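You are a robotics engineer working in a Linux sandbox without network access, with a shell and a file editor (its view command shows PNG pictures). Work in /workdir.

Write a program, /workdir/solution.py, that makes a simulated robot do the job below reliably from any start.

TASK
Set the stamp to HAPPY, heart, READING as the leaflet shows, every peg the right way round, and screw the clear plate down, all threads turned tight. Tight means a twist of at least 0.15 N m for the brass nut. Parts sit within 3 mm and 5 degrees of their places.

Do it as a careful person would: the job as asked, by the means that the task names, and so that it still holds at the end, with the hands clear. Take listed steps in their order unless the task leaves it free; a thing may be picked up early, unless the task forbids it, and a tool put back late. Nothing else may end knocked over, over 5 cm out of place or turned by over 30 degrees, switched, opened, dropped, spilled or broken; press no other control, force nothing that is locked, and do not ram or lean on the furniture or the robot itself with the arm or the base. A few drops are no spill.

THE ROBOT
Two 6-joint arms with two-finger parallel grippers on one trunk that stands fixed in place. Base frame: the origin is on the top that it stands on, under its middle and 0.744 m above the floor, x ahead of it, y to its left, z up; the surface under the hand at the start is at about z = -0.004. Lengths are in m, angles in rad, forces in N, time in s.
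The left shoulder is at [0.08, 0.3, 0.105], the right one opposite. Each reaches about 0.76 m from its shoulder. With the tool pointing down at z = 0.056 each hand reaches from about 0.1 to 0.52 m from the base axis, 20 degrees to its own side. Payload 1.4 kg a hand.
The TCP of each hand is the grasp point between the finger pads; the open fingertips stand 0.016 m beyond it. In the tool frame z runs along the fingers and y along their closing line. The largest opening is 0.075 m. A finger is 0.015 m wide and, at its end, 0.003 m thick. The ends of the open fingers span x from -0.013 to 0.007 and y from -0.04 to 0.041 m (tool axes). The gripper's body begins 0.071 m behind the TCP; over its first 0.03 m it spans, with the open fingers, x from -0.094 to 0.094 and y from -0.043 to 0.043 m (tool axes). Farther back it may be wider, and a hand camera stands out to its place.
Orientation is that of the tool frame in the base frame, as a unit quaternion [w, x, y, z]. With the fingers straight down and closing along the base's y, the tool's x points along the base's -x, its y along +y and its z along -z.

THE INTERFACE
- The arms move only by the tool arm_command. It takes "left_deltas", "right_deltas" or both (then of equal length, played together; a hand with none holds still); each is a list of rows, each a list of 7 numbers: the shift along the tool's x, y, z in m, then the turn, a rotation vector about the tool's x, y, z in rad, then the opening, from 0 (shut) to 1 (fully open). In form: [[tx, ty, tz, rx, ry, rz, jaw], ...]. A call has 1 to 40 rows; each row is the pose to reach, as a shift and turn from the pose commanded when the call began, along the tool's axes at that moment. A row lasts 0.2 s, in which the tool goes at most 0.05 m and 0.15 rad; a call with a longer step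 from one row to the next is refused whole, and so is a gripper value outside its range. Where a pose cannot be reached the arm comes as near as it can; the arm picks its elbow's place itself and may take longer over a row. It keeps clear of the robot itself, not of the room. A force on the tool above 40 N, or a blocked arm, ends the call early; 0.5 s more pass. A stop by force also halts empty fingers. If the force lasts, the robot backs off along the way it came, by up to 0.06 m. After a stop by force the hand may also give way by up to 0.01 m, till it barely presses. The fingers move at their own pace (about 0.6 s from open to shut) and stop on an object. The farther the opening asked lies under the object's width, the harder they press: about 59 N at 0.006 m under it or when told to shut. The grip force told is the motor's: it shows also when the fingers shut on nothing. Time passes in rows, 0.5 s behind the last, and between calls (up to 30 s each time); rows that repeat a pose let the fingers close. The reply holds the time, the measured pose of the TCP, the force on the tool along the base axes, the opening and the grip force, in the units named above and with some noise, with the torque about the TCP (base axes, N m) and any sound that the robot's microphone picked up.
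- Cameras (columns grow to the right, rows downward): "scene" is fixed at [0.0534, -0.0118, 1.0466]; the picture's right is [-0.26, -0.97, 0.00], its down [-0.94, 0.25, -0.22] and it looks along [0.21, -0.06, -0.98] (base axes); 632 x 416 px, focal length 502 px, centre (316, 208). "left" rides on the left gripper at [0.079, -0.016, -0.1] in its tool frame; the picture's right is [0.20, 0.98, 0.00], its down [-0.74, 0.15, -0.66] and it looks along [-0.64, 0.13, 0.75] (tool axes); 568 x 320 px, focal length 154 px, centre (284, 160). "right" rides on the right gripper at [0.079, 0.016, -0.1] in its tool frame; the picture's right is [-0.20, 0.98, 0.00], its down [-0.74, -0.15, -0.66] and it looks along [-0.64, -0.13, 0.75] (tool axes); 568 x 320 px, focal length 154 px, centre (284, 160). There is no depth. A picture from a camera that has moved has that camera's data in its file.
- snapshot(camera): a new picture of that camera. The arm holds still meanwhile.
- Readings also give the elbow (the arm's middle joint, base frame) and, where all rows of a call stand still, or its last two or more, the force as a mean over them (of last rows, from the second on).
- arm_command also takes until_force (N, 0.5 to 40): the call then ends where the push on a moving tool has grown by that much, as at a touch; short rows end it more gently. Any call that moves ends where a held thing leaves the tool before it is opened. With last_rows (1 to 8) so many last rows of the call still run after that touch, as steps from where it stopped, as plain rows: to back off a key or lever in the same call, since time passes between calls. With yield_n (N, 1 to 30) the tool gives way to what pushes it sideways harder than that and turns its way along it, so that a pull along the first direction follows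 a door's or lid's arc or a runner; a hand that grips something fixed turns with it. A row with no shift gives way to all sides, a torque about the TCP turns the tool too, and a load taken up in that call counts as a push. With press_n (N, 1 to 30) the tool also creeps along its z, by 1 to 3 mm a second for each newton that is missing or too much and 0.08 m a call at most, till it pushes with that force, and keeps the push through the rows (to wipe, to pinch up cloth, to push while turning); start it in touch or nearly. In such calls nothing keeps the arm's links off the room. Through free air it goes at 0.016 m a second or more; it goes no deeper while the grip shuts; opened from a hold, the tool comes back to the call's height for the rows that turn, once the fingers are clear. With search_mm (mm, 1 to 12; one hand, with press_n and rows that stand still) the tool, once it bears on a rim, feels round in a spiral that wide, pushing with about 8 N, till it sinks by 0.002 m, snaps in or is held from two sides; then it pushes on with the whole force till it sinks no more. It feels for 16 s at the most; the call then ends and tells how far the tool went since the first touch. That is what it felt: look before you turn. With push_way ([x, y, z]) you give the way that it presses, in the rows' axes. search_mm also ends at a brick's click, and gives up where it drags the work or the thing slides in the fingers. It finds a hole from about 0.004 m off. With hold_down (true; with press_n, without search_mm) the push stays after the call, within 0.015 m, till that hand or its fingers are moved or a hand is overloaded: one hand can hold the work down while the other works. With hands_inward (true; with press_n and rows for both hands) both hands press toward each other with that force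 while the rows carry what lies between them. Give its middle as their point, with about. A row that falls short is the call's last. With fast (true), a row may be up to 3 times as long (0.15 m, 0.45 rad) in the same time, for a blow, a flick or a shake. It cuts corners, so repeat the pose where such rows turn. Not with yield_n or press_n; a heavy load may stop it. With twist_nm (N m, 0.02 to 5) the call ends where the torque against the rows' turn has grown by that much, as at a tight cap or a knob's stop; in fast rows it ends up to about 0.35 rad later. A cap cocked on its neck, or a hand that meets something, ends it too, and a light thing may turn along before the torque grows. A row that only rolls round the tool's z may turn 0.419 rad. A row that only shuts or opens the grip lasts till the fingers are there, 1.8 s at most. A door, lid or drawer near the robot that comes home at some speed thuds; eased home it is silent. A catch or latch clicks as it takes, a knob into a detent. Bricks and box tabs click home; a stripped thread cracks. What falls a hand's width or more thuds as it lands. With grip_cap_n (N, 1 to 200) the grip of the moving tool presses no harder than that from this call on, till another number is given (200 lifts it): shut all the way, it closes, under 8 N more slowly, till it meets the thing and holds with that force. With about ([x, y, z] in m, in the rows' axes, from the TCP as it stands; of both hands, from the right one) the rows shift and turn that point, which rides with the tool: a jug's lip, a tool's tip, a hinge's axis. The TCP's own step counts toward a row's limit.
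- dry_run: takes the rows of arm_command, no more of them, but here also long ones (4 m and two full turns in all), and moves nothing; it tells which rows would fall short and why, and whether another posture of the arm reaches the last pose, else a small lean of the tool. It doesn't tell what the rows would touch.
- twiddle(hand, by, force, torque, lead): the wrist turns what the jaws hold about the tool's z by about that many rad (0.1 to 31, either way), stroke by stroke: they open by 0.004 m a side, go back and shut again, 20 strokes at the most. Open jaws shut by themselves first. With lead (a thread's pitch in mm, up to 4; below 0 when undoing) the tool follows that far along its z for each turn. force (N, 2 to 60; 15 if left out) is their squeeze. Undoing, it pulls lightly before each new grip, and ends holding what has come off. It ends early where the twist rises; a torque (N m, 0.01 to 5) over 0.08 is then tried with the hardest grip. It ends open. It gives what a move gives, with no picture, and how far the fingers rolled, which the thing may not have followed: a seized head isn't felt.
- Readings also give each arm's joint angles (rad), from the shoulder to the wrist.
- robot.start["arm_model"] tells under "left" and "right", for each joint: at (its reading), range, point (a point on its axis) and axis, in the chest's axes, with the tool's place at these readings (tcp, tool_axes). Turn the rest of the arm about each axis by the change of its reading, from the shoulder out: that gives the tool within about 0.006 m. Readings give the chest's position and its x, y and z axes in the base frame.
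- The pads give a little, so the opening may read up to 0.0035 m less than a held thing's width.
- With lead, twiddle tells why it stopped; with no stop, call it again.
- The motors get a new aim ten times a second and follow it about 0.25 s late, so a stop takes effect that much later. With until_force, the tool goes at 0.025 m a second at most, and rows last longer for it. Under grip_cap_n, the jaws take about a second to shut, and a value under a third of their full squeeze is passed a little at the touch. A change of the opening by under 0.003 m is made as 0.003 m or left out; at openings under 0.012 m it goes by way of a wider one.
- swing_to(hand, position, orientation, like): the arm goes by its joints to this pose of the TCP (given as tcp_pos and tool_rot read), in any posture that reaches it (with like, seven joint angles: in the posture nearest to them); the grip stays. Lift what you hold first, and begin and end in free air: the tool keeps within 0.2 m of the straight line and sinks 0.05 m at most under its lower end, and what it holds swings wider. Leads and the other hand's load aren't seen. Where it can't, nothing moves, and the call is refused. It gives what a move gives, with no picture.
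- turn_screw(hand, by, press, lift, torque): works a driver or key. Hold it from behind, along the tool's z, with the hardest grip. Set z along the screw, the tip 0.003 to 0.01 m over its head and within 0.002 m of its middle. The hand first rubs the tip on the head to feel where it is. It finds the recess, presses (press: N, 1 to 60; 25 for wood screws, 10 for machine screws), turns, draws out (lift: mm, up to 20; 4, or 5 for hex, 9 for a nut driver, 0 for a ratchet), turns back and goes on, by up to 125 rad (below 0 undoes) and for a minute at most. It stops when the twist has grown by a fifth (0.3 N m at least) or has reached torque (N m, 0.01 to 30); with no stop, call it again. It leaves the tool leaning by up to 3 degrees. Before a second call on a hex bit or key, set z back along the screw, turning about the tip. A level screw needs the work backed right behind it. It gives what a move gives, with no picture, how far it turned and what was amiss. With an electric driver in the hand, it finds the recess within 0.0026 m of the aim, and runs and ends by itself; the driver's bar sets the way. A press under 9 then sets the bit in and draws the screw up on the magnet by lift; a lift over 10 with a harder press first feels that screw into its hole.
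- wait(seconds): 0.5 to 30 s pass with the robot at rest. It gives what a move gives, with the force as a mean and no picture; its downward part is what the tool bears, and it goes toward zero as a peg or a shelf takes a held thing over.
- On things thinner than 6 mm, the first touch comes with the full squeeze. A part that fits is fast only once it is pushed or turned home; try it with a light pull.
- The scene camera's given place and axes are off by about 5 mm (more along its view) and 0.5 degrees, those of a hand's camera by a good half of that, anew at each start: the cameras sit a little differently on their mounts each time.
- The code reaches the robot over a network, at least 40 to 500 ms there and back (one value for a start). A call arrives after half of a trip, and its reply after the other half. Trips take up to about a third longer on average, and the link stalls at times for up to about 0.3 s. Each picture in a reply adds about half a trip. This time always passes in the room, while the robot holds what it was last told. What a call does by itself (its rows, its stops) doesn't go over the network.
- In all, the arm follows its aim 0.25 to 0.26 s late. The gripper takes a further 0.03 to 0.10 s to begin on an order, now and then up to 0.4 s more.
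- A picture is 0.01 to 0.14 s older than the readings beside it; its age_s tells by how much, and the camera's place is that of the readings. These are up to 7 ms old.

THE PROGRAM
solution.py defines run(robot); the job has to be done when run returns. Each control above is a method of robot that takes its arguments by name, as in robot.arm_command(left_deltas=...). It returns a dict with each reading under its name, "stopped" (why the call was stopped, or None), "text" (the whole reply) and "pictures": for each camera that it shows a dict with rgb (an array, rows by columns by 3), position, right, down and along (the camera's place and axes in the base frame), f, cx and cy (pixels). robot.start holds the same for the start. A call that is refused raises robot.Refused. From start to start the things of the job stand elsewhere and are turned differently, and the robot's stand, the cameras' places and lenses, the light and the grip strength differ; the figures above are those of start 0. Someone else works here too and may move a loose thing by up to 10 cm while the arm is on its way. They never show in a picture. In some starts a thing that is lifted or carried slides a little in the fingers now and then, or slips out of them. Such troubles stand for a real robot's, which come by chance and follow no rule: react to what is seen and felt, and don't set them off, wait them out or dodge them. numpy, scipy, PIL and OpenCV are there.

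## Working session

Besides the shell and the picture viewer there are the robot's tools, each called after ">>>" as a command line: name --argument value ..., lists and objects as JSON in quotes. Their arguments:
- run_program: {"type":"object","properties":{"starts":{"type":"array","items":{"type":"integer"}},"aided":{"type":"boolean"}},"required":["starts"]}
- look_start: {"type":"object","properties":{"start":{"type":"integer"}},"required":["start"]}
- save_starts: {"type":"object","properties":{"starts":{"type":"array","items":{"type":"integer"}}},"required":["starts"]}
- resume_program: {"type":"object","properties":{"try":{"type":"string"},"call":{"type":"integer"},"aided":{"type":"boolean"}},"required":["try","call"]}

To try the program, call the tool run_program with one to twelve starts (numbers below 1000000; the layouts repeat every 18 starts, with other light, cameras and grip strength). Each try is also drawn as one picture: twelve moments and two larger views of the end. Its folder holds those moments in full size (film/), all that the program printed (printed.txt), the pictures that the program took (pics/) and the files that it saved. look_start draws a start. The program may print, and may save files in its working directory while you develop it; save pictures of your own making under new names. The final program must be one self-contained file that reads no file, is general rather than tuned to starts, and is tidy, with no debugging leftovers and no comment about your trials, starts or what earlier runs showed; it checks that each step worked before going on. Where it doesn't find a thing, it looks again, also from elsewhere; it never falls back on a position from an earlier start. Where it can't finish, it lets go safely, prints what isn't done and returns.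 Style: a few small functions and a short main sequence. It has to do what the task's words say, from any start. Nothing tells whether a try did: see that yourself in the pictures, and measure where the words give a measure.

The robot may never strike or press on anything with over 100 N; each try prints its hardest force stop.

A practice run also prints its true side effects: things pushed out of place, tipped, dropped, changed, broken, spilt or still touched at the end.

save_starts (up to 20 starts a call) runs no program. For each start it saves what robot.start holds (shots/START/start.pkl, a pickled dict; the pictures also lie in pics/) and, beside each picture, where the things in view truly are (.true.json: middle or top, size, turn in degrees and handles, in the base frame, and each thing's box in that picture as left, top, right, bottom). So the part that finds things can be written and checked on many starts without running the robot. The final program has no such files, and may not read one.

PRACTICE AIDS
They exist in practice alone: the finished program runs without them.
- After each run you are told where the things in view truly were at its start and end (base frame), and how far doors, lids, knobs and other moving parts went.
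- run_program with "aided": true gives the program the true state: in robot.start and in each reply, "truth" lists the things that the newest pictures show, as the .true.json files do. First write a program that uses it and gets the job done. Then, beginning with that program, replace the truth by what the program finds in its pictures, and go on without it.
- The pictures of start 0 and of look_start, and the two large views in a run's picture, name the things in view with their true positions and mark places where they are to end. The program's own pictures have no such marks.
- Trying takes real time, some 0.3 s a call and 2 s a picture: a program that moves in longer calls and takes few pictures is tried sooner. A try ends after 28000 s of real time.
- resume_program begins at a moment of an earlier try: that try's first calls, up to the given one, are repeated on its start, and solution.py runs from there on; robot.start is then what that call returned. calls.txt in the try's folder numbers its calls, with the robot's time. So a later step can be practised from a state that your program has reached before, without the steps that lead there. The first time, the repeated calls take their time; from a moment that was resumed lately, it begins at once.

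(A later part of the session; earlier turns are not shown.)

```bash
cd /workdir && cat src/60_job.py
```

```text
# ---------------------------------------------------------------- the job

def take_over(hands, arm):
    """The hand of this arm, with the other one out of its way."""
    hand, other = sorted(hands, key=lambda hand: hand.arm is not arm)
    other.park()
    return hand


def fetch(table, hands, part, seat=None):
    """Takes a part up so that it can reach its seat, setting it down on the way where a new grasp is needed."""
    for _ in range(5):
        for arm, grasp, place, last in moves(table, part, table.seats(*seat) if seat else []):
            hand = take_over(hands, arm)
            if hand.reaches(part, grasp):
                break
        else:
            raise OutOfReach(f"no hand can bring the {part.name} to its place")
        hand.pick(part, grasp)
        if last:
            return hand, place
        hand.put(place)
    raise Trouble(f"no grasp on the {part.name} would do")


def settle(part, seats):
    """Whether a part was seen in one of these seats; if so, it is noted as seated there."""
    for seat in seats:
        distance, angle = gap(part.T, seat)
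        if distance < 3 * MM and angle < 0.08:
            part.T, part.seated = seat, True
            return True


def socket_seat(name, x, y):
    return x, y, 22, 1 + (name in SAME_UPSIDE_DOWN)


def empty_sockets(table):
    """The sockets that lack their peg; the pegs in the others are noted as seated."""
    empty = []
    for peg in table.all(PEG):
        peg.seated = False
    for name, x, y in SOCKETS:
        if not any(settle(peg, table.seats(*socket_seat(name, x, y))) for peg in table.all(PEG) if peg.name == name):
            empty.append((name, x, y))
    table.holder.shape = holder_shape(empty)
    return empty


def stand_up(table, hands, peg):
    hand, place = fetch(table, hands, peg)
    hand.put(place)
    hand.read(peg)


def set_peg(table, hands, peg, socket):
    hand, seat = fetch(table, hands, peg, socket_seat(*socket))
    hand.insert(seat, 21 * MM * table.size)
    hand.release(roam=False)
    if not hand.read(peg):
        raise Trouble("a peg was misread")
    if socket in empty_sockets(table):
        raise Trouble(f"the {peg.name} does not sit in its socket")


def set_pegs(table, hands):
    """Stands stray pegs up and fills the sockets; a peg that is hemmed in waits until its neighbours are gone."""
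    while sockets := empty_sockets(table):
        pegs = table.loose(PEG)
        strays = [peg for peg in pegs if not peg.upright or Relief([table.holder]).at(peg.middle) > 0]
        jobs = [(stand_up, peg) for peg in strays]
        jobs += [(set_peg, peg, socket) for socket in sockets for peg in pegs if peg.name == socket[0] and peg.upright]
        for job, *arguments in jobs:
            with suppress(OutOfReach):
                job(table, hands, *arguments)
                break
        else:
            raise Trouble(f"no peg with the {sockets[0][0]} was found within reach")


def set_plate(table, hands):
    if not table.all(PLATE):
        raise Trouble("the plate was not found")
    plate, seat = table.all(PLATE)[0], (0, 0, 52, 2)
    if not settle(plate, table.seats(*seat)):
        hand, place = fetch(table, hands, plate, seat)
        hand.insert(place, 22 * MM * table.size, doubt=2 * MM)
        hand.release()
    if not settle(plate, table.seats(*seat)):
        raise Trouble("the plate does not lie on the pegs")


def set_nut(table, hands, x):
    """The nut on a stud; it is brought there if there is none yet."""
    for _ in range(2):
        seat = table.seats(x, 0, THREAD_START, 1)[0]
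        for nut in table.all(NUT):
            if norm((nut.T - seat)[:3, 3] * [1, 1, 0.4]) < 4.5 * MM:
                nut.T, nut.seated = table.seats(x, 0, THREAD_START - min(nut.turns, THREAD_TURNS), 1)[0], True
                return nut
        if not table.loose(NUT):
            raise Trouble("a nut was not found")
        hand, place = fetch(table, hands, table.loose(NUT)[0], (x, 0, THREAD_START, 24))
        hand.insert(place, 9.5 * MM * table.size, doubt=2 * MM)
        hand.release()
    raise Trouble("a nut did not stay on its stud")


def screw(table, hands, x, until):
    """Turns the nut on a stud on until it has made so many turns or is tight; slowly, once it nears the plate."""
    nut, holder = set_nut(table, hands, x), table.holder
    arm, grasp, room = best_stroke(table, nut)
    hand, start, resists = take_over(hands, arm), holder.T, False
    arm.opening = opening_for(nut)
    hand.travel(nut.T @ grasp, holder)
    while nut.turns < until - 0.1:
        slow = resists or nut.turns > THREAD_TURNS - 2.2
        twist, longest, step, press = (TIGHT, 1.7, 0.06, 14) if slow else (SNUG, 4, 0.12, 6)
        nut.T = table.seats(x, 0, THREAD_START - min(nut.turns, THREAD_TURNS), 1)[0]
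        hand.go(nut.T @ grasp)
        hand.glance(holder)
        t = Thing(NUT, nut.T, nut.size); t.expect(nut.T, [2e-4, 2e-4, 3e-3, 1e-3, 1e-3, 1e-3]); s = search(t, partial(agreement, t, [hand.view], [])); note('nut height', round(s, 2), ((t.T - nut.T)[2, 3] * 1000).round(1), x) #DEV
        angles = np.arange(0, min(room, longest, (until - nut.turns) * 2 * np.pi), step)
        resists = hand.stroke(nut, grasp, angles, press + min(80 * gap(start, holder.T)[1], 12), twist)
        nut.tight = nut.tight + 1 if slow and resists else 0
        if nut.tight:
            break
    hand.withdraw()


def set_nuts(table, hands):
    """Runs the nuts down turn about, since one alone would lever the plate up."""
    studs = {set_nut(table, hands, x): x for x in STUDS}
    while not all(nut.tight for nut in studs):
        farthest = max(nut.turns for nut in studs)
        if farthest > 2 * THREAD_TURNS + table.setbacks:
            raise Trouble("a nut does not get tight")
        screw(table, hands, studs[min(studs, key=lambda nut: nut.turns + 1.5 * nut.tight)], farthest + 0.52)


def clear_hands(hands):
    for hand in sorted(hands, key=lambda hand: hand.aim is None):
        hand.give_up()


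def run(robot):
    table = Table([Arm(robot, side) for side in ("left", "right")])
    hands = [Hand(table, arm) for arm in table.arms]
    steps = {"setting the pegs": set_pegs, "putting the plate on": set_plate, "screwing the nuts down": set_nuts}
    for _ in range(24):
        try:
            clear_hands(hands)
            table.survey()
            mark(table, f'survey{_}') #DEV
            for name, step in list(steps.items()):
                step(table, hands)
                mark(table, step.__name__[4:]) #DEV
                del steps[name]
        except Trouble as trouble:
            print(f"Setback: {trouble}.")
            note('SETBACK', trouble) #DEV
            table.setbacks += 1
        if not steps or table.setbacks > 8:
            break
    with suppress(Trouble):
        clear_hands(hands)
    print(f"Not done: {', '.join(steps)}." if steps else "The stamp is set and screwed down.")
```

```bash
cd /workdir && cat src/50_hand.py
```

```text
# ---------------------------------------------------------------- handling parts

class Hand:
    """An arm at work on the table, corrected by what its camera sees."""

    def __init__(self, table, arm):
        self.table, self.arm, self.held = table, arm, None
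        self.aim, self.bias, self.slop = None, np.zeros(6), np.zeros(6)

    def way_to(self, end):
        points = hand_points(self.arm.opening)
        if self.held:
            points = np.vstack([points, apply(self.hold, self.held.hull)])
        return route(self.arm, end, points, self.table.relief(self.held, berth=8))

    def reaches(self, part, grasp):
        """Whether the hand can come to this grasp; near its own body, the robot is asked."""
        arm, tool = self.arm, part.T @ grasp
        arm.opening = opening_for(part)
        if np.isfinite(stance_costs(arm, tool[None], arm.opening, self.table.relief(part))[0]):
            return True
        over, there = arm.joints_for(np.array([above(tool), tool]))
        self.swing(arm.tucked(over))
        return arm.allows(self.way_to(over) + [q + k * TREMOR for q in (over, there) for k in (2.5, -2.5)])

    def swing(self, end):
        self.arm.in_step = False
        self.arm.get_in_step()
        self.arm.follow(self.way_to(end), pace=0.025)
        self.aim, self.bias, self.slop = None, np.zeros(6), np.zeros(6)

    def travel(self, T, focus=None):
        """Brings the tool over a pose and takes a first look there."""
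        self.swing(self.arm.joints_for(above(T)))
        self.go(above(T))
        self.glance(focus, learn=1)

    def go(self, *poses, pace=0.007, exact=True):
        """Moves the tool straight through these poses, allowing for the misses seen so far."""
        self.arm.get_in_step()
        path = [self.arm.tool_at(self.arm.order)]
        for self.aim in poses:
            T = nudged(self.aim, self.bias)
            distance, angle = gap(path[-1], T)
            path += list(between(path[-1], T, int(max(distance / 0.012, angle / 0.12)) + 1))
        self.arm.follow(self.arm.joints_for(np.array(path[1:])), pace, exact)

    def glance(self, focus=None, learn=0.5, **how):
        """Takes a picture, follows a thing and the held part in it, and learns how far the tool missed its aim."""
        self.view = view = self.arm.look()
        for _ in range(3):
            self.place_view()
            if not focus or self.see(focus, **how) < 1.5 * MM:
                break
            self.slop = np.zeros(6)
        miss = np.r_[(view.tool - self.aim)[:3, 3], turn_of(view.tool @ inv(self.aim))]
        self.blocked = miss[2] > 3 * MM
        if learn == 1 or not self.blocked:
            self.bias = np.clip(self.bias - learn * miss, -np.repeat([0.012, 0.06], 3), np.repeat([0.012, 0.06], 3))
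        note('miss', (miss * 1000).round(1), 'slop', (self.slop * 1000).round(1)) #DEV
        things = self.table.things; keep = lambda: KEEP.setdefault('views', {}).update({len(TAP.log): (view.T, view.tool, [(shape_no(t.shape), t.T, t.size, t.name) for t in things], things.index(self.held) if self.held else None)}); keep() #DEV
        if self.held:
            self.see_held()
            keep() #DEV

    def place_view(self):
        """Corrects the last picture's pose by the things that it shows."""
        view, things = self.view, self.table.things
        view.give, view.slop = np.repeat([2 * MM, 0.008], 3), self.slop
        view.place()
        near = [thing for thing in things if thing is not self.held and norm(thing.middle - view.tool[:3, 3]) < 0.22]
        for reach in 4, 2.5, 1.5:
            if self.held:
                self.held.T = view.tool @ self.hold
            adjust([edge_sight(view, thing, things, reach) for thing in near if thing.shape is not LEAFLET], (reach, 2), (View,))

    def see_held(self):
        """Finds how the part sits in the fingers, where it may have slid."""
        part, view = self.held, self.view
        if self.arm.width < 0.6 * part.size * part.shape.width:
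            self.held = None
            raise Trouble(f"the {part.name} slipped out of the fingers")
        others = [thing for thing in self.table.things if thing is not part]
        part.expect(view.tool @ self.first_hold, np.array([1.5, 0.6, 0.2, 3, 5, 4]) / 1000, view.tool)
        score = search(part, partial(self.likeness, view) if self.likeness else partial(agreement, part, [view], others))
        self.hold = inv(view.tool) @ part.T
        note('  held', round(float(score), 2), ((self.hold - self.first_hold)[:3, 3] * 1000).round(1), (turn_of(self.hold @ inv(self.first_hold)) * 1000).round(), self.arm.width) #DEV
        if self.likeness and score < 0.4:
            raise Trouble(f"the {part.name} slid too far in the fingers")

    def see(self, thing, roam=True, insist=True):
        """Finds a thing again in the last picture, at its place or round about; tells how far it has moved."""
        others, fits = [other for other in self.table.things if other is not thing], []
        for spread, lead in [(0.5, 0.04)] + [(4, 0)] * roam:
            trial = Thing(thing.shape, thing.T, thing.size)
            trial.expect(thing.T, [spread * MM, spread * MM, 0.1 * MM, 0.001, 0.001, spread * 0.015])
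            if not lead:
                search(trial, partial(agreement, trial, [self.view], others), 10)
            score = refine(trial, [self.view], others, (2, 1.5))
            fits.append((lead + score - (thing.shape is PEG and trial.cuts(others)), trial.T))
        score, T = max(fits, key=lambda fit: fit[0])
        distance, angle = gap(T, thing.T)
        note('  see', thing.name, [round(float(f[0]), 2) for f in fits], ((T - thing.T)[:2, 3] * 1000).round(1), round(np.degrees(angle), 1)) #DEV
        if score < 0.45 and not insist:
            return 0
        if score < 0.33:
            raise Trouble(f"the {thing.name} is no longer where it was")
        self.table.move(thing, T)
        return distance + angle * thing.shape.halves.max()

    def read(self, peg):
        """Reads a standing peg's label in the last picture; tells whether its name and heading are as thought."""
        name, T = peg.name, peg.T
        scores = glyph_scores(peg, [self.view], self.table.things)
        note('  read', name, scores[NAMES.index(name)].round(1), NAMES[scores.max(1).argmax()], scores.max().round(1)) #DEV
        if scores.max() < 1:
            raise Trouble(f"the {name} does not stand as it should")
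        peg.scores = (peg.scores + scores) / 2
        self.table.name_pegs()
        return peg.name == name and gap(peg.T, T)[1] < 0.5

    def close_on(self, part, force):
        self.arm.grip(0, force)
        note('grip', self.arm.width, part.size * part.shape.width, self.arm.reply[self.arm.side + '_grasp_force']) #DEV
        if abs(self.arm.width + 1.5 * MM - part.size * part.shape.width) > 3 * MM:
            raise Trouble(f"the fingers did not close on the {part.name}")

    def pick(self, part, grasp):
        self.arm.opening = opening_for(part)
        self.travel(part.T @ grasp, part)
        for rises in [0.02, 0], [0.008, 0], [0.02], [0], None:
            off = inv(self.view.tool) @ part.T @ grasp
            if not rises or norm(off[:3, 3] * [1, 1, 0.7]) < 2 * MM:
                break
            self.go(*shifted("z", rises) @ part.T @ grasp)
            self.glance(part, insist=False)
        label = part.place(np.c_[0.8 * HEAD * SQUARE, [0] * 4])
        faces_camera = part.shape is PEG and apply(inv(part.T), self.view.T[:3, 3])[2] > 0.04
        self.likeness = faces_camera and self.view.sees(label, self.table.things).all() and likeness(part, self.view)
        self.close_on(part, 40)
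        self.held, self.hold = part, pose(off[:3, 3] * [1, 0, 1], turn_of(off) * [0, 1, 0]) @ inv(grasp)
        self.first_hold = self.hold
        self.go(above(self.aim))

    def carry(self, T, *rises, pace=0.005):
        """Moves the held part through these heights over a pose."""
        self.go(*shifted("z", rises) @ T @ inv(self.hold), pace=pace)

    def release(self, roam=True):
        part, self.held = self.held, None
        self.arm.grip(opening_for(part))
        self.go(above(self.aim))
        self.glance(part, roam=roam)

    def put(self, place):
        part = self.held
        self.travel(place @ inv(self.hold))
        for rise in 8 * MM, -MM, -3 * MM:
            self.carry(place, rise)
            self.glance(learn=0.5 * (rise > 0))
            if part.T[2, 3] < place[2, 3] + MM:
                break
        part.T = levelled(part.T @ inv(place) @ pose(place[:3, 3]), place[2, 3]) @ pose(-place[:3, 3]) @ place
        self.release()

    def insert(self, seat, rim, doubt=0):
        """Lowers the held part past a rim that lies so high over its seat, trying round about while it lands on that rim."""
        part, holder = self.held, self.table.holder
        seat = inv(holder.T) @ seat
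        self.travel(holder.T @ seat @ inv(self.hold), holder)
        for attempt in range(12):
            spot = seat @ pose(MM * np.sqrt(max(attempt - 1, 0)) * turned("z", 2.4 * attempt)[:3, 0] * [1.1, 0.6, 0])
            self.carry(holder.T @ spot, (part.T - holder.T @ spot)[2, 3] + 4 * MM * (attempt > 0), rim + doubt + 3 * MM)
            self.glance(holder)
            if self.blocked:
                self.go(above(holder.T @ spot @ inv(self.hold)))
                self.glance(holder, learn=1)
                continue
            self.carry(holder.T @ spot, rim + doubt + 2 * MM, rim - doubt - 6 * MM, pace=0.001)
            self.glance(holder, learn=0)
            off = inv(holder.T @ seat) @ part.T; note('PECK', part.name, attempt, (apply(off, [0, 0, -0.043 * part.size]) * 1000).round(1)[:2], round((off[2, 3] - rim) * 1000, 1), np.degrees(turn_of(off)).round(1), self.arm.reply[self.arm.side + '_force']) #DEV
            if (part.T - holder.T @ seat)[2, 3] < rim - doubt - 3.2 * MM:
                part.T, self.table.setbacks = holder.T @ seat, 0
                return self.carry(part.T, 2 * MM, pace=0.003)
        raise Trouble(f"the {part.name} did not go in")

    def stroke(self, nut, grasp, angles, press, twist):
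        """Turns a nut clockwise, pressing so that the holder stays put; tells whether it came to resist with this twist."""
        arm, holder = self.arm, self.table.holder
        tools, start = nut.T @ turned("z", -angles) @ grasp, holder.T
        orders = arm.bearing_down(arm.joints_for(np.array([nudged(T, self.bias) for T in tools])), press)
        friction, felt, row = np.median(nut.twists[:30]), [0, 0], 0
        self.close_on(nut, 200)
        stopped = arm.send(np.linspace(arm.order, orders[0], 4)[1:])
        while not stopped and row < len(angles) - 1 and min(felt[-2:]) < twist and gap(start, holder.T)[1] < 0.06:
            first, row = row + 1, min(row + (7 if felt[-1] < 0.6 * twist else 2), len(angles) - 1)
            stopped, self.aim = arm.send(orders[first:row + 1], twist_nm=twist + 0.06), tools[row]
            nut.twists.append(arm.twist)
            felt.append(arm.twist - friction)
            if felt[-1] > 0.08: note('  tw', row, arm.twist, round((arm.order - arm.motors)[5] * 1000), arm.reply[arm.side + '_force'], arm.width) #DEV
            if felt[-1] > 0.1:
                self.glance(holder, learn=0)
        nut.turns += angles[row] / (2 * np.pi)
        note('STROKE', round(nut.turns, 2), round(friction, 2), ':', *[round(100 * t) for t in felt[2:]], 'STOP' * bool(stopped), 'H', round(np.degrees(heading(holder.T)), 1)) #DEV
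        if not stopped:
            arm.send(np.linspace(arm.order, arm.motors, 4)[1:])
        arm.grip(opening_for(nut))
        if stopped and "torque" not in stopped:
            raise Trouble(f"turning a nut was stopped: {stopped}")
        self.go(*shifted("z", 14 * MM) @ tools[np.linspace(row, 0, 8, dtype=int)], pace=0.02, exact=False)
        return bool(stopped) or min(felt[-2:]) >= twist

    def park(self):
        if norm(self.arm.q - self.arm.parked) > 0.15:
            self.swing(self.arm.parked)

    def give_up(self):
        """Breaks off what the hand was doing: sets down what it holds, or else lets go, and withdraws."""
        arm, part = self.arm, self.held
        if self.aim is None and not part:
            return arm.follow([arm.parked])
        self.aim, self.bias = arm.tool, np.zeros(6)
        if part and arm.width > 0.6 * part.size * part.shape.width:
            with suppress(Trouble):
                self.withdraw()
                self.put(spare_place(self.table, arm, part, inv(self.hold)))
        if not arm.opening:
            self.held = None
            arm.grip(max(arm.width + 10 * MM, 0.02))
        self.withdraw()
        self.swing(arm.parked)

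    def withdraw(self):
        with suppress(Trouble):
            if self.arm.tool[2, 3] < 0.095:
                self.go(above(self.arm.tool))
```

```bash
cd /workdir && cat src/00_head.py src/05_shapes.py src/40_table.py
```

```text
"""Sets the letter stamp to HAPPY, heart, READING and screws its clear plate down.

The hands first film the table, which calibrates both arms and maps the things on it.
Each part is then carried to its place, guided and checked by the hand's camera.
After any surprise the table is filmed again and the work goes on from what is seen.
"""
from contextlib import suppress
from functools import cached_property, lru_cache, partial
from itertools import product
from types import SimpleNamespace

import cv2
import numpy as np
from numpy.linalg import inv, norm, solve
from scipy.optimize import linear_sum_assignment
from scipy.spatial.distance import cdist
from scipy.spatial.transform import Rotation

MM = 0.001
DICE = np.random.default_rng(0)


class Trouble(Exception):
    """A step did not go as planned."""


class OutOfReach(Trouble):
    """No hand can get at a part as things stand."""


# ---------------------------------------------------------------- geometry

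def pose(shift=(0, 0, 0), turn=(0, 0, 0)):
    """The 4 x 4 pose for a shift and a rotation vector, or a stack of them."""
    shift, turn = np.broadcast_arrays(np.asarray(shift, float), np.asarray(turn, float))
    angle = norm(turn, axis=-1)[..., None, None] + 1e-12
    K = np.zeros(turn.shape + (3,))
    K[..., [2, 0, 1], [1, 2, 0]] = turn
    K = (K - np.swapaxes(K, -1, -2)) / angle
    T = np.zeros(turn.shape[:-1] + (4, 4)) + np.eye(4)
    T[..., :3, :3] += np.sin(angle) * K + (1 - np.cos(angle)) * K @ K
    T[..., :3, 3] = shift
    return T


def turned(axis, angle):
    return pose(turn=np.multiply.outer(angle, np.eye(3)["xyz".index(axis)]))


def shifted(axis, length):
    return pose(np.multiply.outer(length, np.eye(3)["xyz".index(axis)]))


def turn_of(T):
    return Rotation.from_matrix(T[..., :3, :3]).as_rotvec()


def frame(axes, origin):
    return pose(origin, turn_of(np.transpose(axes)))


def apply(T, points):
    """Points carried by a pose; a stack of poses gives a stack of point lists."""
    moved = np.asarray(points) @ np.swapaxes(T[..., :3, :3], -1, -2)
    return moved + (T[:3, 3] if T.ndim == 2 else T[..., None, :3, 3])


def gap(A, B):
    """The distance and the angle between two poses."""
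    return norm(A[:3, 3] - B[:3, 3]), norm(turn_of(inv(A) @ B))


def between(A, B, count):
    D = inv(A) @ B
    share = np.linspace(0, 1, count + 1)[1:, None]
    return A @ pose(share * D[:3, 3], share * turn_of(D))


def heading(T):
    return np.arctan2(T[1, 0], T[0, 0])


# ---------------------------------------------------------------- shapes, in mm at their usual size

SQUARE = np.array([[-0.5, -0.5], [0.5, -0.5], [0.5, 0.5], [-0.5, 0.5]])
CUBE = np.array(list(product((-1, 1), repeat=3)))
HEAD, PEG_LENGTH, LABEL_LEVEL = 18 * MM, 43 * MM, 47 * MM
MAT_TOP, RACK_TOP, HOLDER_TOP = 6 * MM, 17 * MM, 22 * MM
ROWS = (["H", "A", "P", "P", "Y", "heart"], list("READING"))
SOCKETS = [(name, (i - (len(row) - 1) / 2) * 20.6, y) for row, y in zip(ROWS, (18.5, -18.5)) for i, name in enumerate(row)]
STUDS, THREAD_START, THREAD_TURNS = (-88.5, 88.5), 48, 5.5
SNUG, TIGHT = 0.08, 0.21
NUT_LEAN = 0.68


def line(a, b, count):
    """Sample points along an edge, each with the edge's direction."""
    along = np.subtract(b, a)
    share = (np.arange(count)[:, None] + 0.8) / (count + 0.6)
    return np.c_[(a + share * along) * MM, [along / norm(along)] * count]


def rectangle(x, y, z, length, width, count):
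    corners = np.c_[SQUARE * [length, width] + [x, y], [z] * 4]
    return [line(a, b, count) for a, b in zip(corners, np.roll(corners, 1, 0))]


def prism(top, bottom, length, width, count):
    """The upright and the lower edges of a block."""
    posts = [line([*corner, top], [*corner, bottom], 5) for corner in SQUARE * [length, width]]
    return posts + rectangle(0, 0, bottom, length, width, count)


def circle(x, z, radius, count):
    t = np.arange(count) * 2 * np.pi / count
    return [np.c_[np.c_[x + radius * np.cos(t), radius * np.sin(t), z + 0 * t] * MM, -np.sin(t), np.cos(t), 0 * t]]


class Shape:
    """Edges to see and blocks (x, y, top, length, width, height) to avoid, from the middle of the top.

    A part is pinched across its width, at a depth under its top, from one of its sides.
    """

    def __init__(self, name, edges, blocks, clear_blocks=(), width=0, depth=0, sides=2):
        self.name, self.edges, self.opaque = name, np.vstack(edges), [True] * len(blocks) + [False] * len(clear_blocks)
        blocks = np.array([*blocks, *clear_blocks])
        self.width, self.depth, self.sides = width * MM, depth * MM, sides
        self.halves = blocks[:, 3:] * MM / 2
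        self.middles = blocks[:, :3] * MM - self.halves * [0, 0, 1]


def holder_shape(empty):
    """The holder with these sockets open and the tops of pegs over the others."""
    marks = [rectangle(x, y, *((0, 14.8, 14.8) if (name, x, y) in empty else (22, 17.8, 17.8)), 2) for name, x, y in SOCKETS]
    return Shape("holder", sum(marks, rectangle(0, 0, 0, 212, 78.2, 20)),
                 [(0, 0, 0, 212, 78, 22)] + [(x, 0, 44, 8, 8, 44) for x in STUDS])


PEG = Shape("peg", rectangle(0, 0, 0, 18, 18, 4) + prism(0, -22, 18, 18, 4) + prism(-22, -41, 14.2, 14.2, 3),
            [(0, 0, 0, 18, 18, 22), (0, 0, -22, 14.2, 14.2, 21)], width=18, depth=10, sides=4)
HOLDER = holder_shape(SOCKETS)
RACKS = [Shape("rack", rectangle(0, 0, 0, 128, 138, 16), [(0, 0, 0, 128, 138, 11), (x, 4.7, -11, 246, 256, 6), *fittings])
         for x, fittings in [(-46, [(-124.3, y, 0, 60, 8, 11) for y in (71, -60.7)]),
                             (46, [(117.5, y, 3, 6, 6, 14) for y in (44.5, -36.5)])]]
PLATE = Shape("plate", rectangle(0, 0, 0, 101, 13, 10) + prism(0, -22, 101, 13, 10),
              [(0, 0, 0, 101, 13, 22)], [(0, 0, -22, 208, 58, 8)], width=13, depth=11)
NUT = Shape("nut", circle(0, 0, 12.3, 24) + circle(0, 0, 3, 8) + circle(0, -9, 12.3, 24),
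            [(0, 0, 0, 17.3, 17.3, 9), (0, 0, 0, 23, 9, 9), (0, 0, 0, 9, 23, 9), (0, 0, -9, 10, 10, 5)],
            width=24.5, depth=4, sides=24)
LEAFLET = Shape("leaflet", [line([0, -210, 0], [0, 210, 0], 40)] + [line([0, y, 0], [30, y, 0], 5) for y in (-210, 210)],
                [(150, 0, 0, 304, 450, 200)])


# A finger's sections along the tool's z: how far back it reaches along x, and how thick it is.
FINGER = np.array([(16.5, -6, 2.5), (0, -20, 5.5), (-15, -35, 9), (-40, -63, 18), (-53, -97, 24), (-70, -97, 25)])


def wires(corners, count):
    """Points along the twelve edges of a six-sided body."""
    return np.vstack([np.linspace(corners[i], corners[i + bit], count) for bit in (1, 2, 4) for i in range(8) if not i & bit])


def hand_parts(opening):
    """The corners of the hand's convex parts in the tool's frame, the camera last."""
    sections = np.array([[(x, y, z) for x in (back, 7.3) for y in (0, thick)] for z, back, thick in FINGER]) * MM
    pieces = np.hstack([sections[1:], sections[:-1]]) + [0, opening / 2, 0]
    blocks = [([53, 44, 16], [-44, 0, -76]), ([30, 30, 35], [-44, 0, -125]), ([17, 32, 19], [85, 0, -112])]
    return [*pieces, *(pieces * [1, -1, 1])] + [(CUBE * half + middle) * MM for half, middle in blocks]


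class Thing:
    """A shape somewhere on the table or in a hand."""

    def __init__(self, shape, T, size=1.0, name=None):
        self.shape, self.T, self.size, self.name = shape, T, size, name or shape.name
        self.seated, self.tight, self.turns, self.twists = False, 0, 0, [0.05] * 3
        self.expect(T, [0.01, 0.01, 0.01, 0.02, 0.02, 0.3])

    def expect(self, T, give, axes=np.eye(4), growth=1e-6):
        """Sets where a fit expects the thing, and how far it may shift and turn along these axes."""
        self.prior = SimpleNamespace(T=T, give=np.r_[give, growth], axes=axes[:3, :3], size=self.size)

    def place(self, points):
        return apply(self.T, self.size * np.asarray(points))

    @property
    def middle(self):
        return self.place(self.shape.middles[0])

    @property
    def upright(self):
        return self.T[2, 2] > 0.9

    @property
    def hull(self):
        """Points all over its blocks, in its own frame."""
        return self.size * np.vstack([wires(middle + CUBE * half, 3 + int(half.max() / 0.01))
                                      for middle, half in zip(self.shape.middles, self.shape.halves)])

    def cuts(self, things):
        """Whether its main block reaches well into one of these things."""
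        into, half = blocks_of(things)
        core = self.place(self.shape.middles[0] + 0.6 * CUBE * self.shape.halves[0])
        return (abs(apply(into, core)) < half[:, None]).all(-1).any()


class Relief:
    """The height of some things over each spot of the table."""

    CELL, LOW, SIZE = 2 * MM, np.array([-0.3, -1.1]), np.array([650, 1100])

    def __init__(self, things):
        self.maps = {0: np.zeros(self.SIZE, np.float32)}
        for into, half in zip(*blocks_of(things)):
            corners = np.array(self.cells(apply(inv(into), CUBE * half)))
            window = tuple(map(slice, corners.min(1), corners.max(1) + 1))
            start = (self.LOW + np.dstack(np.mgrid[window]) * self.CELL) @ into[:3, :2].T + into[:3, 3]
            enter, leave = np.sort([(side * half - start) / (into[:3, 2] + 1e-9) for side in (-1, 1)], 0)
            top = leave.min(-1) * (enter.max(-1) < leave.min(-1))
            self.maps[0][window] = np.maximum(self.maps[0][window], top)

    def cells(self, points):
        return tuple(np.moveaxis(np.clip(np.int32((points[..., :2] - self.LOW) / self.CELL + 0.5), 0, self.SIZE - 1), -1, 0))

    def at(self, points, within=0):
        """The greatest height within so many millimetres of each point."""
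        if within not in self.maps:
            self.maps[within] = cv2.dilate(self.maps[0], cv2.getStructuringElement(cv2.MORPH_ELLIPSE, (within + 1,) * 2))
        return self.maps[within][self.cells(points)]


def blocks_of(things):
    """The maps into the things' blocks, and the blocks' half sides."""
    return (inv(np.vstack([thing.T @ pose(thing.size * thing.shape.middles) for thing in things])),
            np.vstack([thing.size * thing.shape.halves for thing in things]))


# ---------------------------------------------------------------- mapping the table

FLAT = [0.02, 0.02, 0.0007, 0.002, 0.002, 0.1]
# A shape, how many there are, the least score, how far off a hint may be, and its ways to rest: levels, tilt, turns.
SOUGHT = [
    (PEG, 18, 0.6, [0.001, 0.001, 0.002, 0.02, 0.02, 0.1], [((43, 49), (0, 0, 0), 0.25)]),
    (PLATE, 1, 0.56, [0.003, 0.003, 0.004, 0.15, 0.1, 0.04], [((31, 37, 43, 48, 74), (0, 0, 0), 0.5), ((39,), (0.33, 0, 0), 1)]),
    (NUT, 2, 0.8, [0.002, 0.002, 0.003, 0.2, 0.2, 1e-4], [((13, 19, 66), (0, 0, 0), 0.01), ((15, 21), (0, NUT_LEAN, 0), 1)]),
    (PEG, 18, 0.58, [0.002, 0.002, 0.002, 0.1, 0.1, 0.08], [((9, 15, 26, 31), (0, np.pi / 2, 0), 1)]),
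]


def grid(xs, ys, z):
    return np.array(list(product(xs, ys, [z])))


def levelled(T, level):
    return pose([*T[:2, 3], level], [0, 0, heading(T)])


def film(arm, targets, count):
    views = []
    for q in arm.views_of(targets, count):
        arm.follow([q])
        views.append(arm.look())
    arm.follow([arm.parked])
    return views


def work_area(left, right):
    """Points all over the mats of the two racks, and round them."""
    x, y, _ = left.middle - right.middle
    half = np.hypot(x, y) / 2 + 0.2
    return apply(pose((left.middle + right.middle) / 2, [0, 0, np.arctan2(-x, y)]),
                 grid(np.linspace(-0.19, 0.19, 8), np.linspace(-half, half, 17), 0.015))


def calibrate_on_labels(views):
    fits = [fit for view in views for fit in view.labels]
    single = [fit for fit in fits if fit.name not in ("A", "P")]
    for some, spread, tolerances in (single, 0.06, (300, 100, 30)), (fits, 0.02, (30,)), (fits, 0.008, ()):
        pegs, sights = pegs_from(some, spread)
        for peg in pegs:
            peg.expect(peg.T, [0.1, 0.1, 0.004, 0.02, 0.02, 1], growth=0.1)
        adjust(sights, tolerances + (10, 5, 3, 2), (Thing, View, Arm))
    if len(pegs) < 5:
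        raise Trouble("too few labels were seen")
    return pegs, sights


def find_fixtures(edges, size, floor):
    """The holder and the two racks, on a table at this level."""
    holder = edges.find(HOLDER, size, shifted("z", floor + HOLDER_TOP * size), 1, 1)
    racks = edges.find(RACKS[0], size, pose([0, 0, floor + RACK_TOP * size], [0, 0, -np.pi]), 2, 0.5)
    if len(holder + racks) < 3:
        raise Trouble("the holder or a rack was not found")
    racks.sort(key=lambda found: -found[1][1, 3])
    fixtures = [Thing(shape, T, size) for shape, (_, T) in zip([HOLDER, *RACKS], holder + racks)]
    for thing, level in zip(fixtures, (HOLDER_TOP, RACK_TOP, RACK_TOP)):
        thing.expect(levelled(thing.T, level * size), FLAT, growth=0.03)
    return fixtures


def calibrate(views, area):
    """Corrects both arms' errors so that the table is the level 0; gives the holder and the racks."""
    pegs, sights = calibrate_on_labels(views)
    size = np.median([peg.size for peg in pegs])
    fixtures = find_fixtures(EdgeMap(views, area.min(0), area.max(0)), size, LABEL_LEVEL - 0.0485 * size)
    for peg in pegs:
        peg.expect(peg.T, [0.1, 0.1, 0.1, 0.02, 0.02, 1], growth=0.1)
    for reach in 3, 2, 1.5:
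        outlines = [edge_sight(view, thing, pegs, reach) for thing in fixtures for view in best_views(thing, views, 24)]
        adjust(sights + outlines, (3, 2), (Thing, View, Arm))
    if min(agreement(thing, best_views(thing, views), pegs)[0] for thing in fixtures) < 0.45:
        raise Trouble("the pictures don't agree on the holder and the racks")
    return fixtures


class Table:
    """What stands where on the table, as last seen."""

    def __init__(self, arms):
        self.arms, self.things, self.setbacks = arms, [], 0

    def trunk(self, berth):
        """The arms' feet and columns and the camera's pole, widened by so many millimetres."""
        blocks = [(*arm.base[:2, 3] / MM, *block) for arm in self.arms for block in ((7, 76, 224), (500, 76, 76))]
        blocks = np.array(blocks + [(0, 0, 900, 56, 56), (20, 0, 20, 96, 96)]) + np.multiply(berth, [0, 0, 1, 2, 2])
        return Thing(Shape("trunk", [[]], np.c_[blocks, blocks[:, 2]]), np.eye(4))

    def all(self, shape):
        return [thing for thing in self.things if thing.shape is shape]

    def loose(self, shape):
        return [thing for thing in self.all(shape) if not thing.seated]

    @property
    def holder(self):
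        return self.things[0]

    def relief(self, without=None, berth=26):
        return Relief([self.trunk(berth)] + [thing for thing in self.things if thing is not without])

    def seats(self, x, y, top, ways):
        """The poses of a part whose top is at this point of the holder, in mm, in so many equal ways."""
        return self.holder.T @ pose(np.array([x, y, top]) * MM * self.size) @ turned("z", np.arange(ways) * 2 * np.pi / ways)

    def move(self, thing, T):
        """Notes a thing's new pose; what sits in the holder goes with it."""
        for part in self.things:
            if part.seated and thing is self.holder:
                part.T = T @ inv(thing.T) @ part.T
        thing.T = T

    def survey(self):
        """Films the table with both hands and maps it; the first film also calibrates the arms."""
        views = self.film(self.area, 20) if self.things else self.first_films()
        self.map(views)
        if self.doubts:
            self.map(views + self.film(np.array(self.doubts), 9), thorough=True)

    def first_films(self):
        """Films the whole table, then the pegs, then the racks' mats."""
        self.area = grid(np.linspace(0.1, 0.55, 9), np.linspace(-0.65, 0.65, 25), 0.025)
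        for arm in self.arms:
            arm.errors = USUAL_ERRORS.copy()
        views = self.film(self.area, 10 + self.setbacks)
        pegs, _ = calibrate_on_labels(views)
        views += self.film(np.array([peg.middle for peg in pegs]), 8 + self.setbacks)
        self.area = work_area(*calibrate(views, self.area)[1:])
        views += self.film(self.area, 13)
        self.things = calibrate(views, self.area)
        return views

    def film(self, targets, count):
        return [view for arm in self.arms for view in film(arm, targets, count)]

    def map(self, views, thorough=False):
        edges = EdgeMap(views, self.area.min(0) - 0.08, self.area.max(0) + [0.2, 0.08, 0])
        known, seated = self.loose(PEG), [thing for thing in self.things if thing.seated]
        self.things, self.size, self.doubts = self.things[:3] + seated, self.holder.size, []
        for thing in self.things[:3]:
            self.find_again(thing, edges, views, known + seated)
        foot = turned("z", -np.pi / 5) @ turned("y", np.radians(-64))
        self.things += [Thing(LEAFLET, T) for _, T in edges.find(LEAFLET, 1, foot, 1, 0.2)]
        for shape, most, least, give, rests in SOUGHT:
            edges.explain(self.things)
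            least -= 0.02 * (2 * thorough + min(self.setbacks, 3)) * (shape is not PEG)
            hints = [hint for levels, tilt, turns in rests for level in levels
                     for hint in edges.find(shape, self.size, pose([0, 0, level * MM * self.size], tilt), 25, turns)]
            fits = self.examine(shape, hints, least, give, views)
            for score, thing in fits:
                if score > least and len(self.all(shape)) < most and not thing.cuts(self.things):
                    self.things.append(thing)
                    thing.score = score #DEV
            if len(self.all(shape)) < most and rests is not SOUGHT[0][-1]:
                self.doubts += [thing.middle for _, thing in fits if not thing.cuts(self.things)]
            for score, thing in fits: #DEV
                if not thing.cuts(self.things): note('rejected', shape.name, round(score, 2), thing.T[:3, 3]); break #DEV
        for peg in self.loose(PEG):
            peg.scores = glyph_scores(peg, best_views(peg, views, 8), self.things) * peg.upright + self.hunch(peg, known)
        self.name_pegs()

    def find_again(self, thing, edges, views, pegs):
        """Follows the holder or a rack, which may have been shifted a little."""
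        rest = pose([0, 0, thing.T[2, 3]], [0, 0, heading(thing.T) - np.pi / 3])
        poses = [thing.T] + [T for _, T in edges.find(thing.shape, thing.size, rest, 6, 1 / 3) if gap(T, thing.T)[0] < 0.2]
        trials = [Thing(thing.shape, T, thing.size) for T in poses]
        for trial in trials:
            trial.expect(trial.T, FLAT)
        self.move(thing, max(trials, key=lambda trial: refine(trial, best_views(trial, views), pegs)).T)

    def examine(self, shape, hints, least, give, views):
        """Fits a shape at the likeliest hints; gives the fits with their scores, best first."""
        fits = []
        for hint, T in sorted(hints, key=lambda hint: -hint[0]):
            thing = Thing(shape, T, self.size)
            sure = [other for score, other in fits if score > least + 0.12]
            tries = sum(norm(other.middle - thing.middle) < 0.025 for _, other in fits if other not in sure)
            if hint > 0.25 * least and len(fits) < len(sure) + 10 and tries < 3 and not thing.cuts(self.things + sure):
                thing.expect(T, give, T)
                near = best_views(thing, views, 10)
                search(thing, partial(agreement, thing, near, self.things + sure), 2 if give[3] < 0.05 else 10)
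                score = hint / 2 + refine(thing, near, self.things + sure)
                fits.append((score + (0.35 * hole_darkness(thing, near) if shape is NUT else 0), thing))
        return sorted(fits, key=lambda fit: -fit[0])

    def hunch(self, peg, known):
        """A small lead for the letters of the nearer rack, and for the name that a peg had at this place."""
        left, right = (norm(rack.middle - peg.middle) for rack in self.things[1:3])
        before = [other.name for other in known if norm(other.middle - peg.middle) < 8 * MM]
        return np.array([[0.12 * ((name < "L") == (left < right)) + 0.3 * (name in before)] for name in NAMES])

    def name_pegs(self):
        """Shares the set's letters out among the pegs, and turns each peg's frame the way its letter reads."""
        pegs = self.all(PEG)
        kinds = [NAMES.index(name) for name in [*NAMES, "A", "P"]]
        worth = np.reshape([peg.scores.max(1)[kinds] for peg in pegs], (-1, len(kinds)))
        for i, j in zip(*linear_sum_assignment(worth, maximize=True)):
            peg = pegs[i]
            peg.name = NAMES[kinds[j]]
            quarters = peg.scores[kinds[j], :2 if peg.name in SAME_UPSIDE_DOWN else 4].argmax()
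            peg.T, peg.scores = peg.T @ turned("z", quarters * np.pi / 2), np.roll(peg.scores, -quarters, 1)
```

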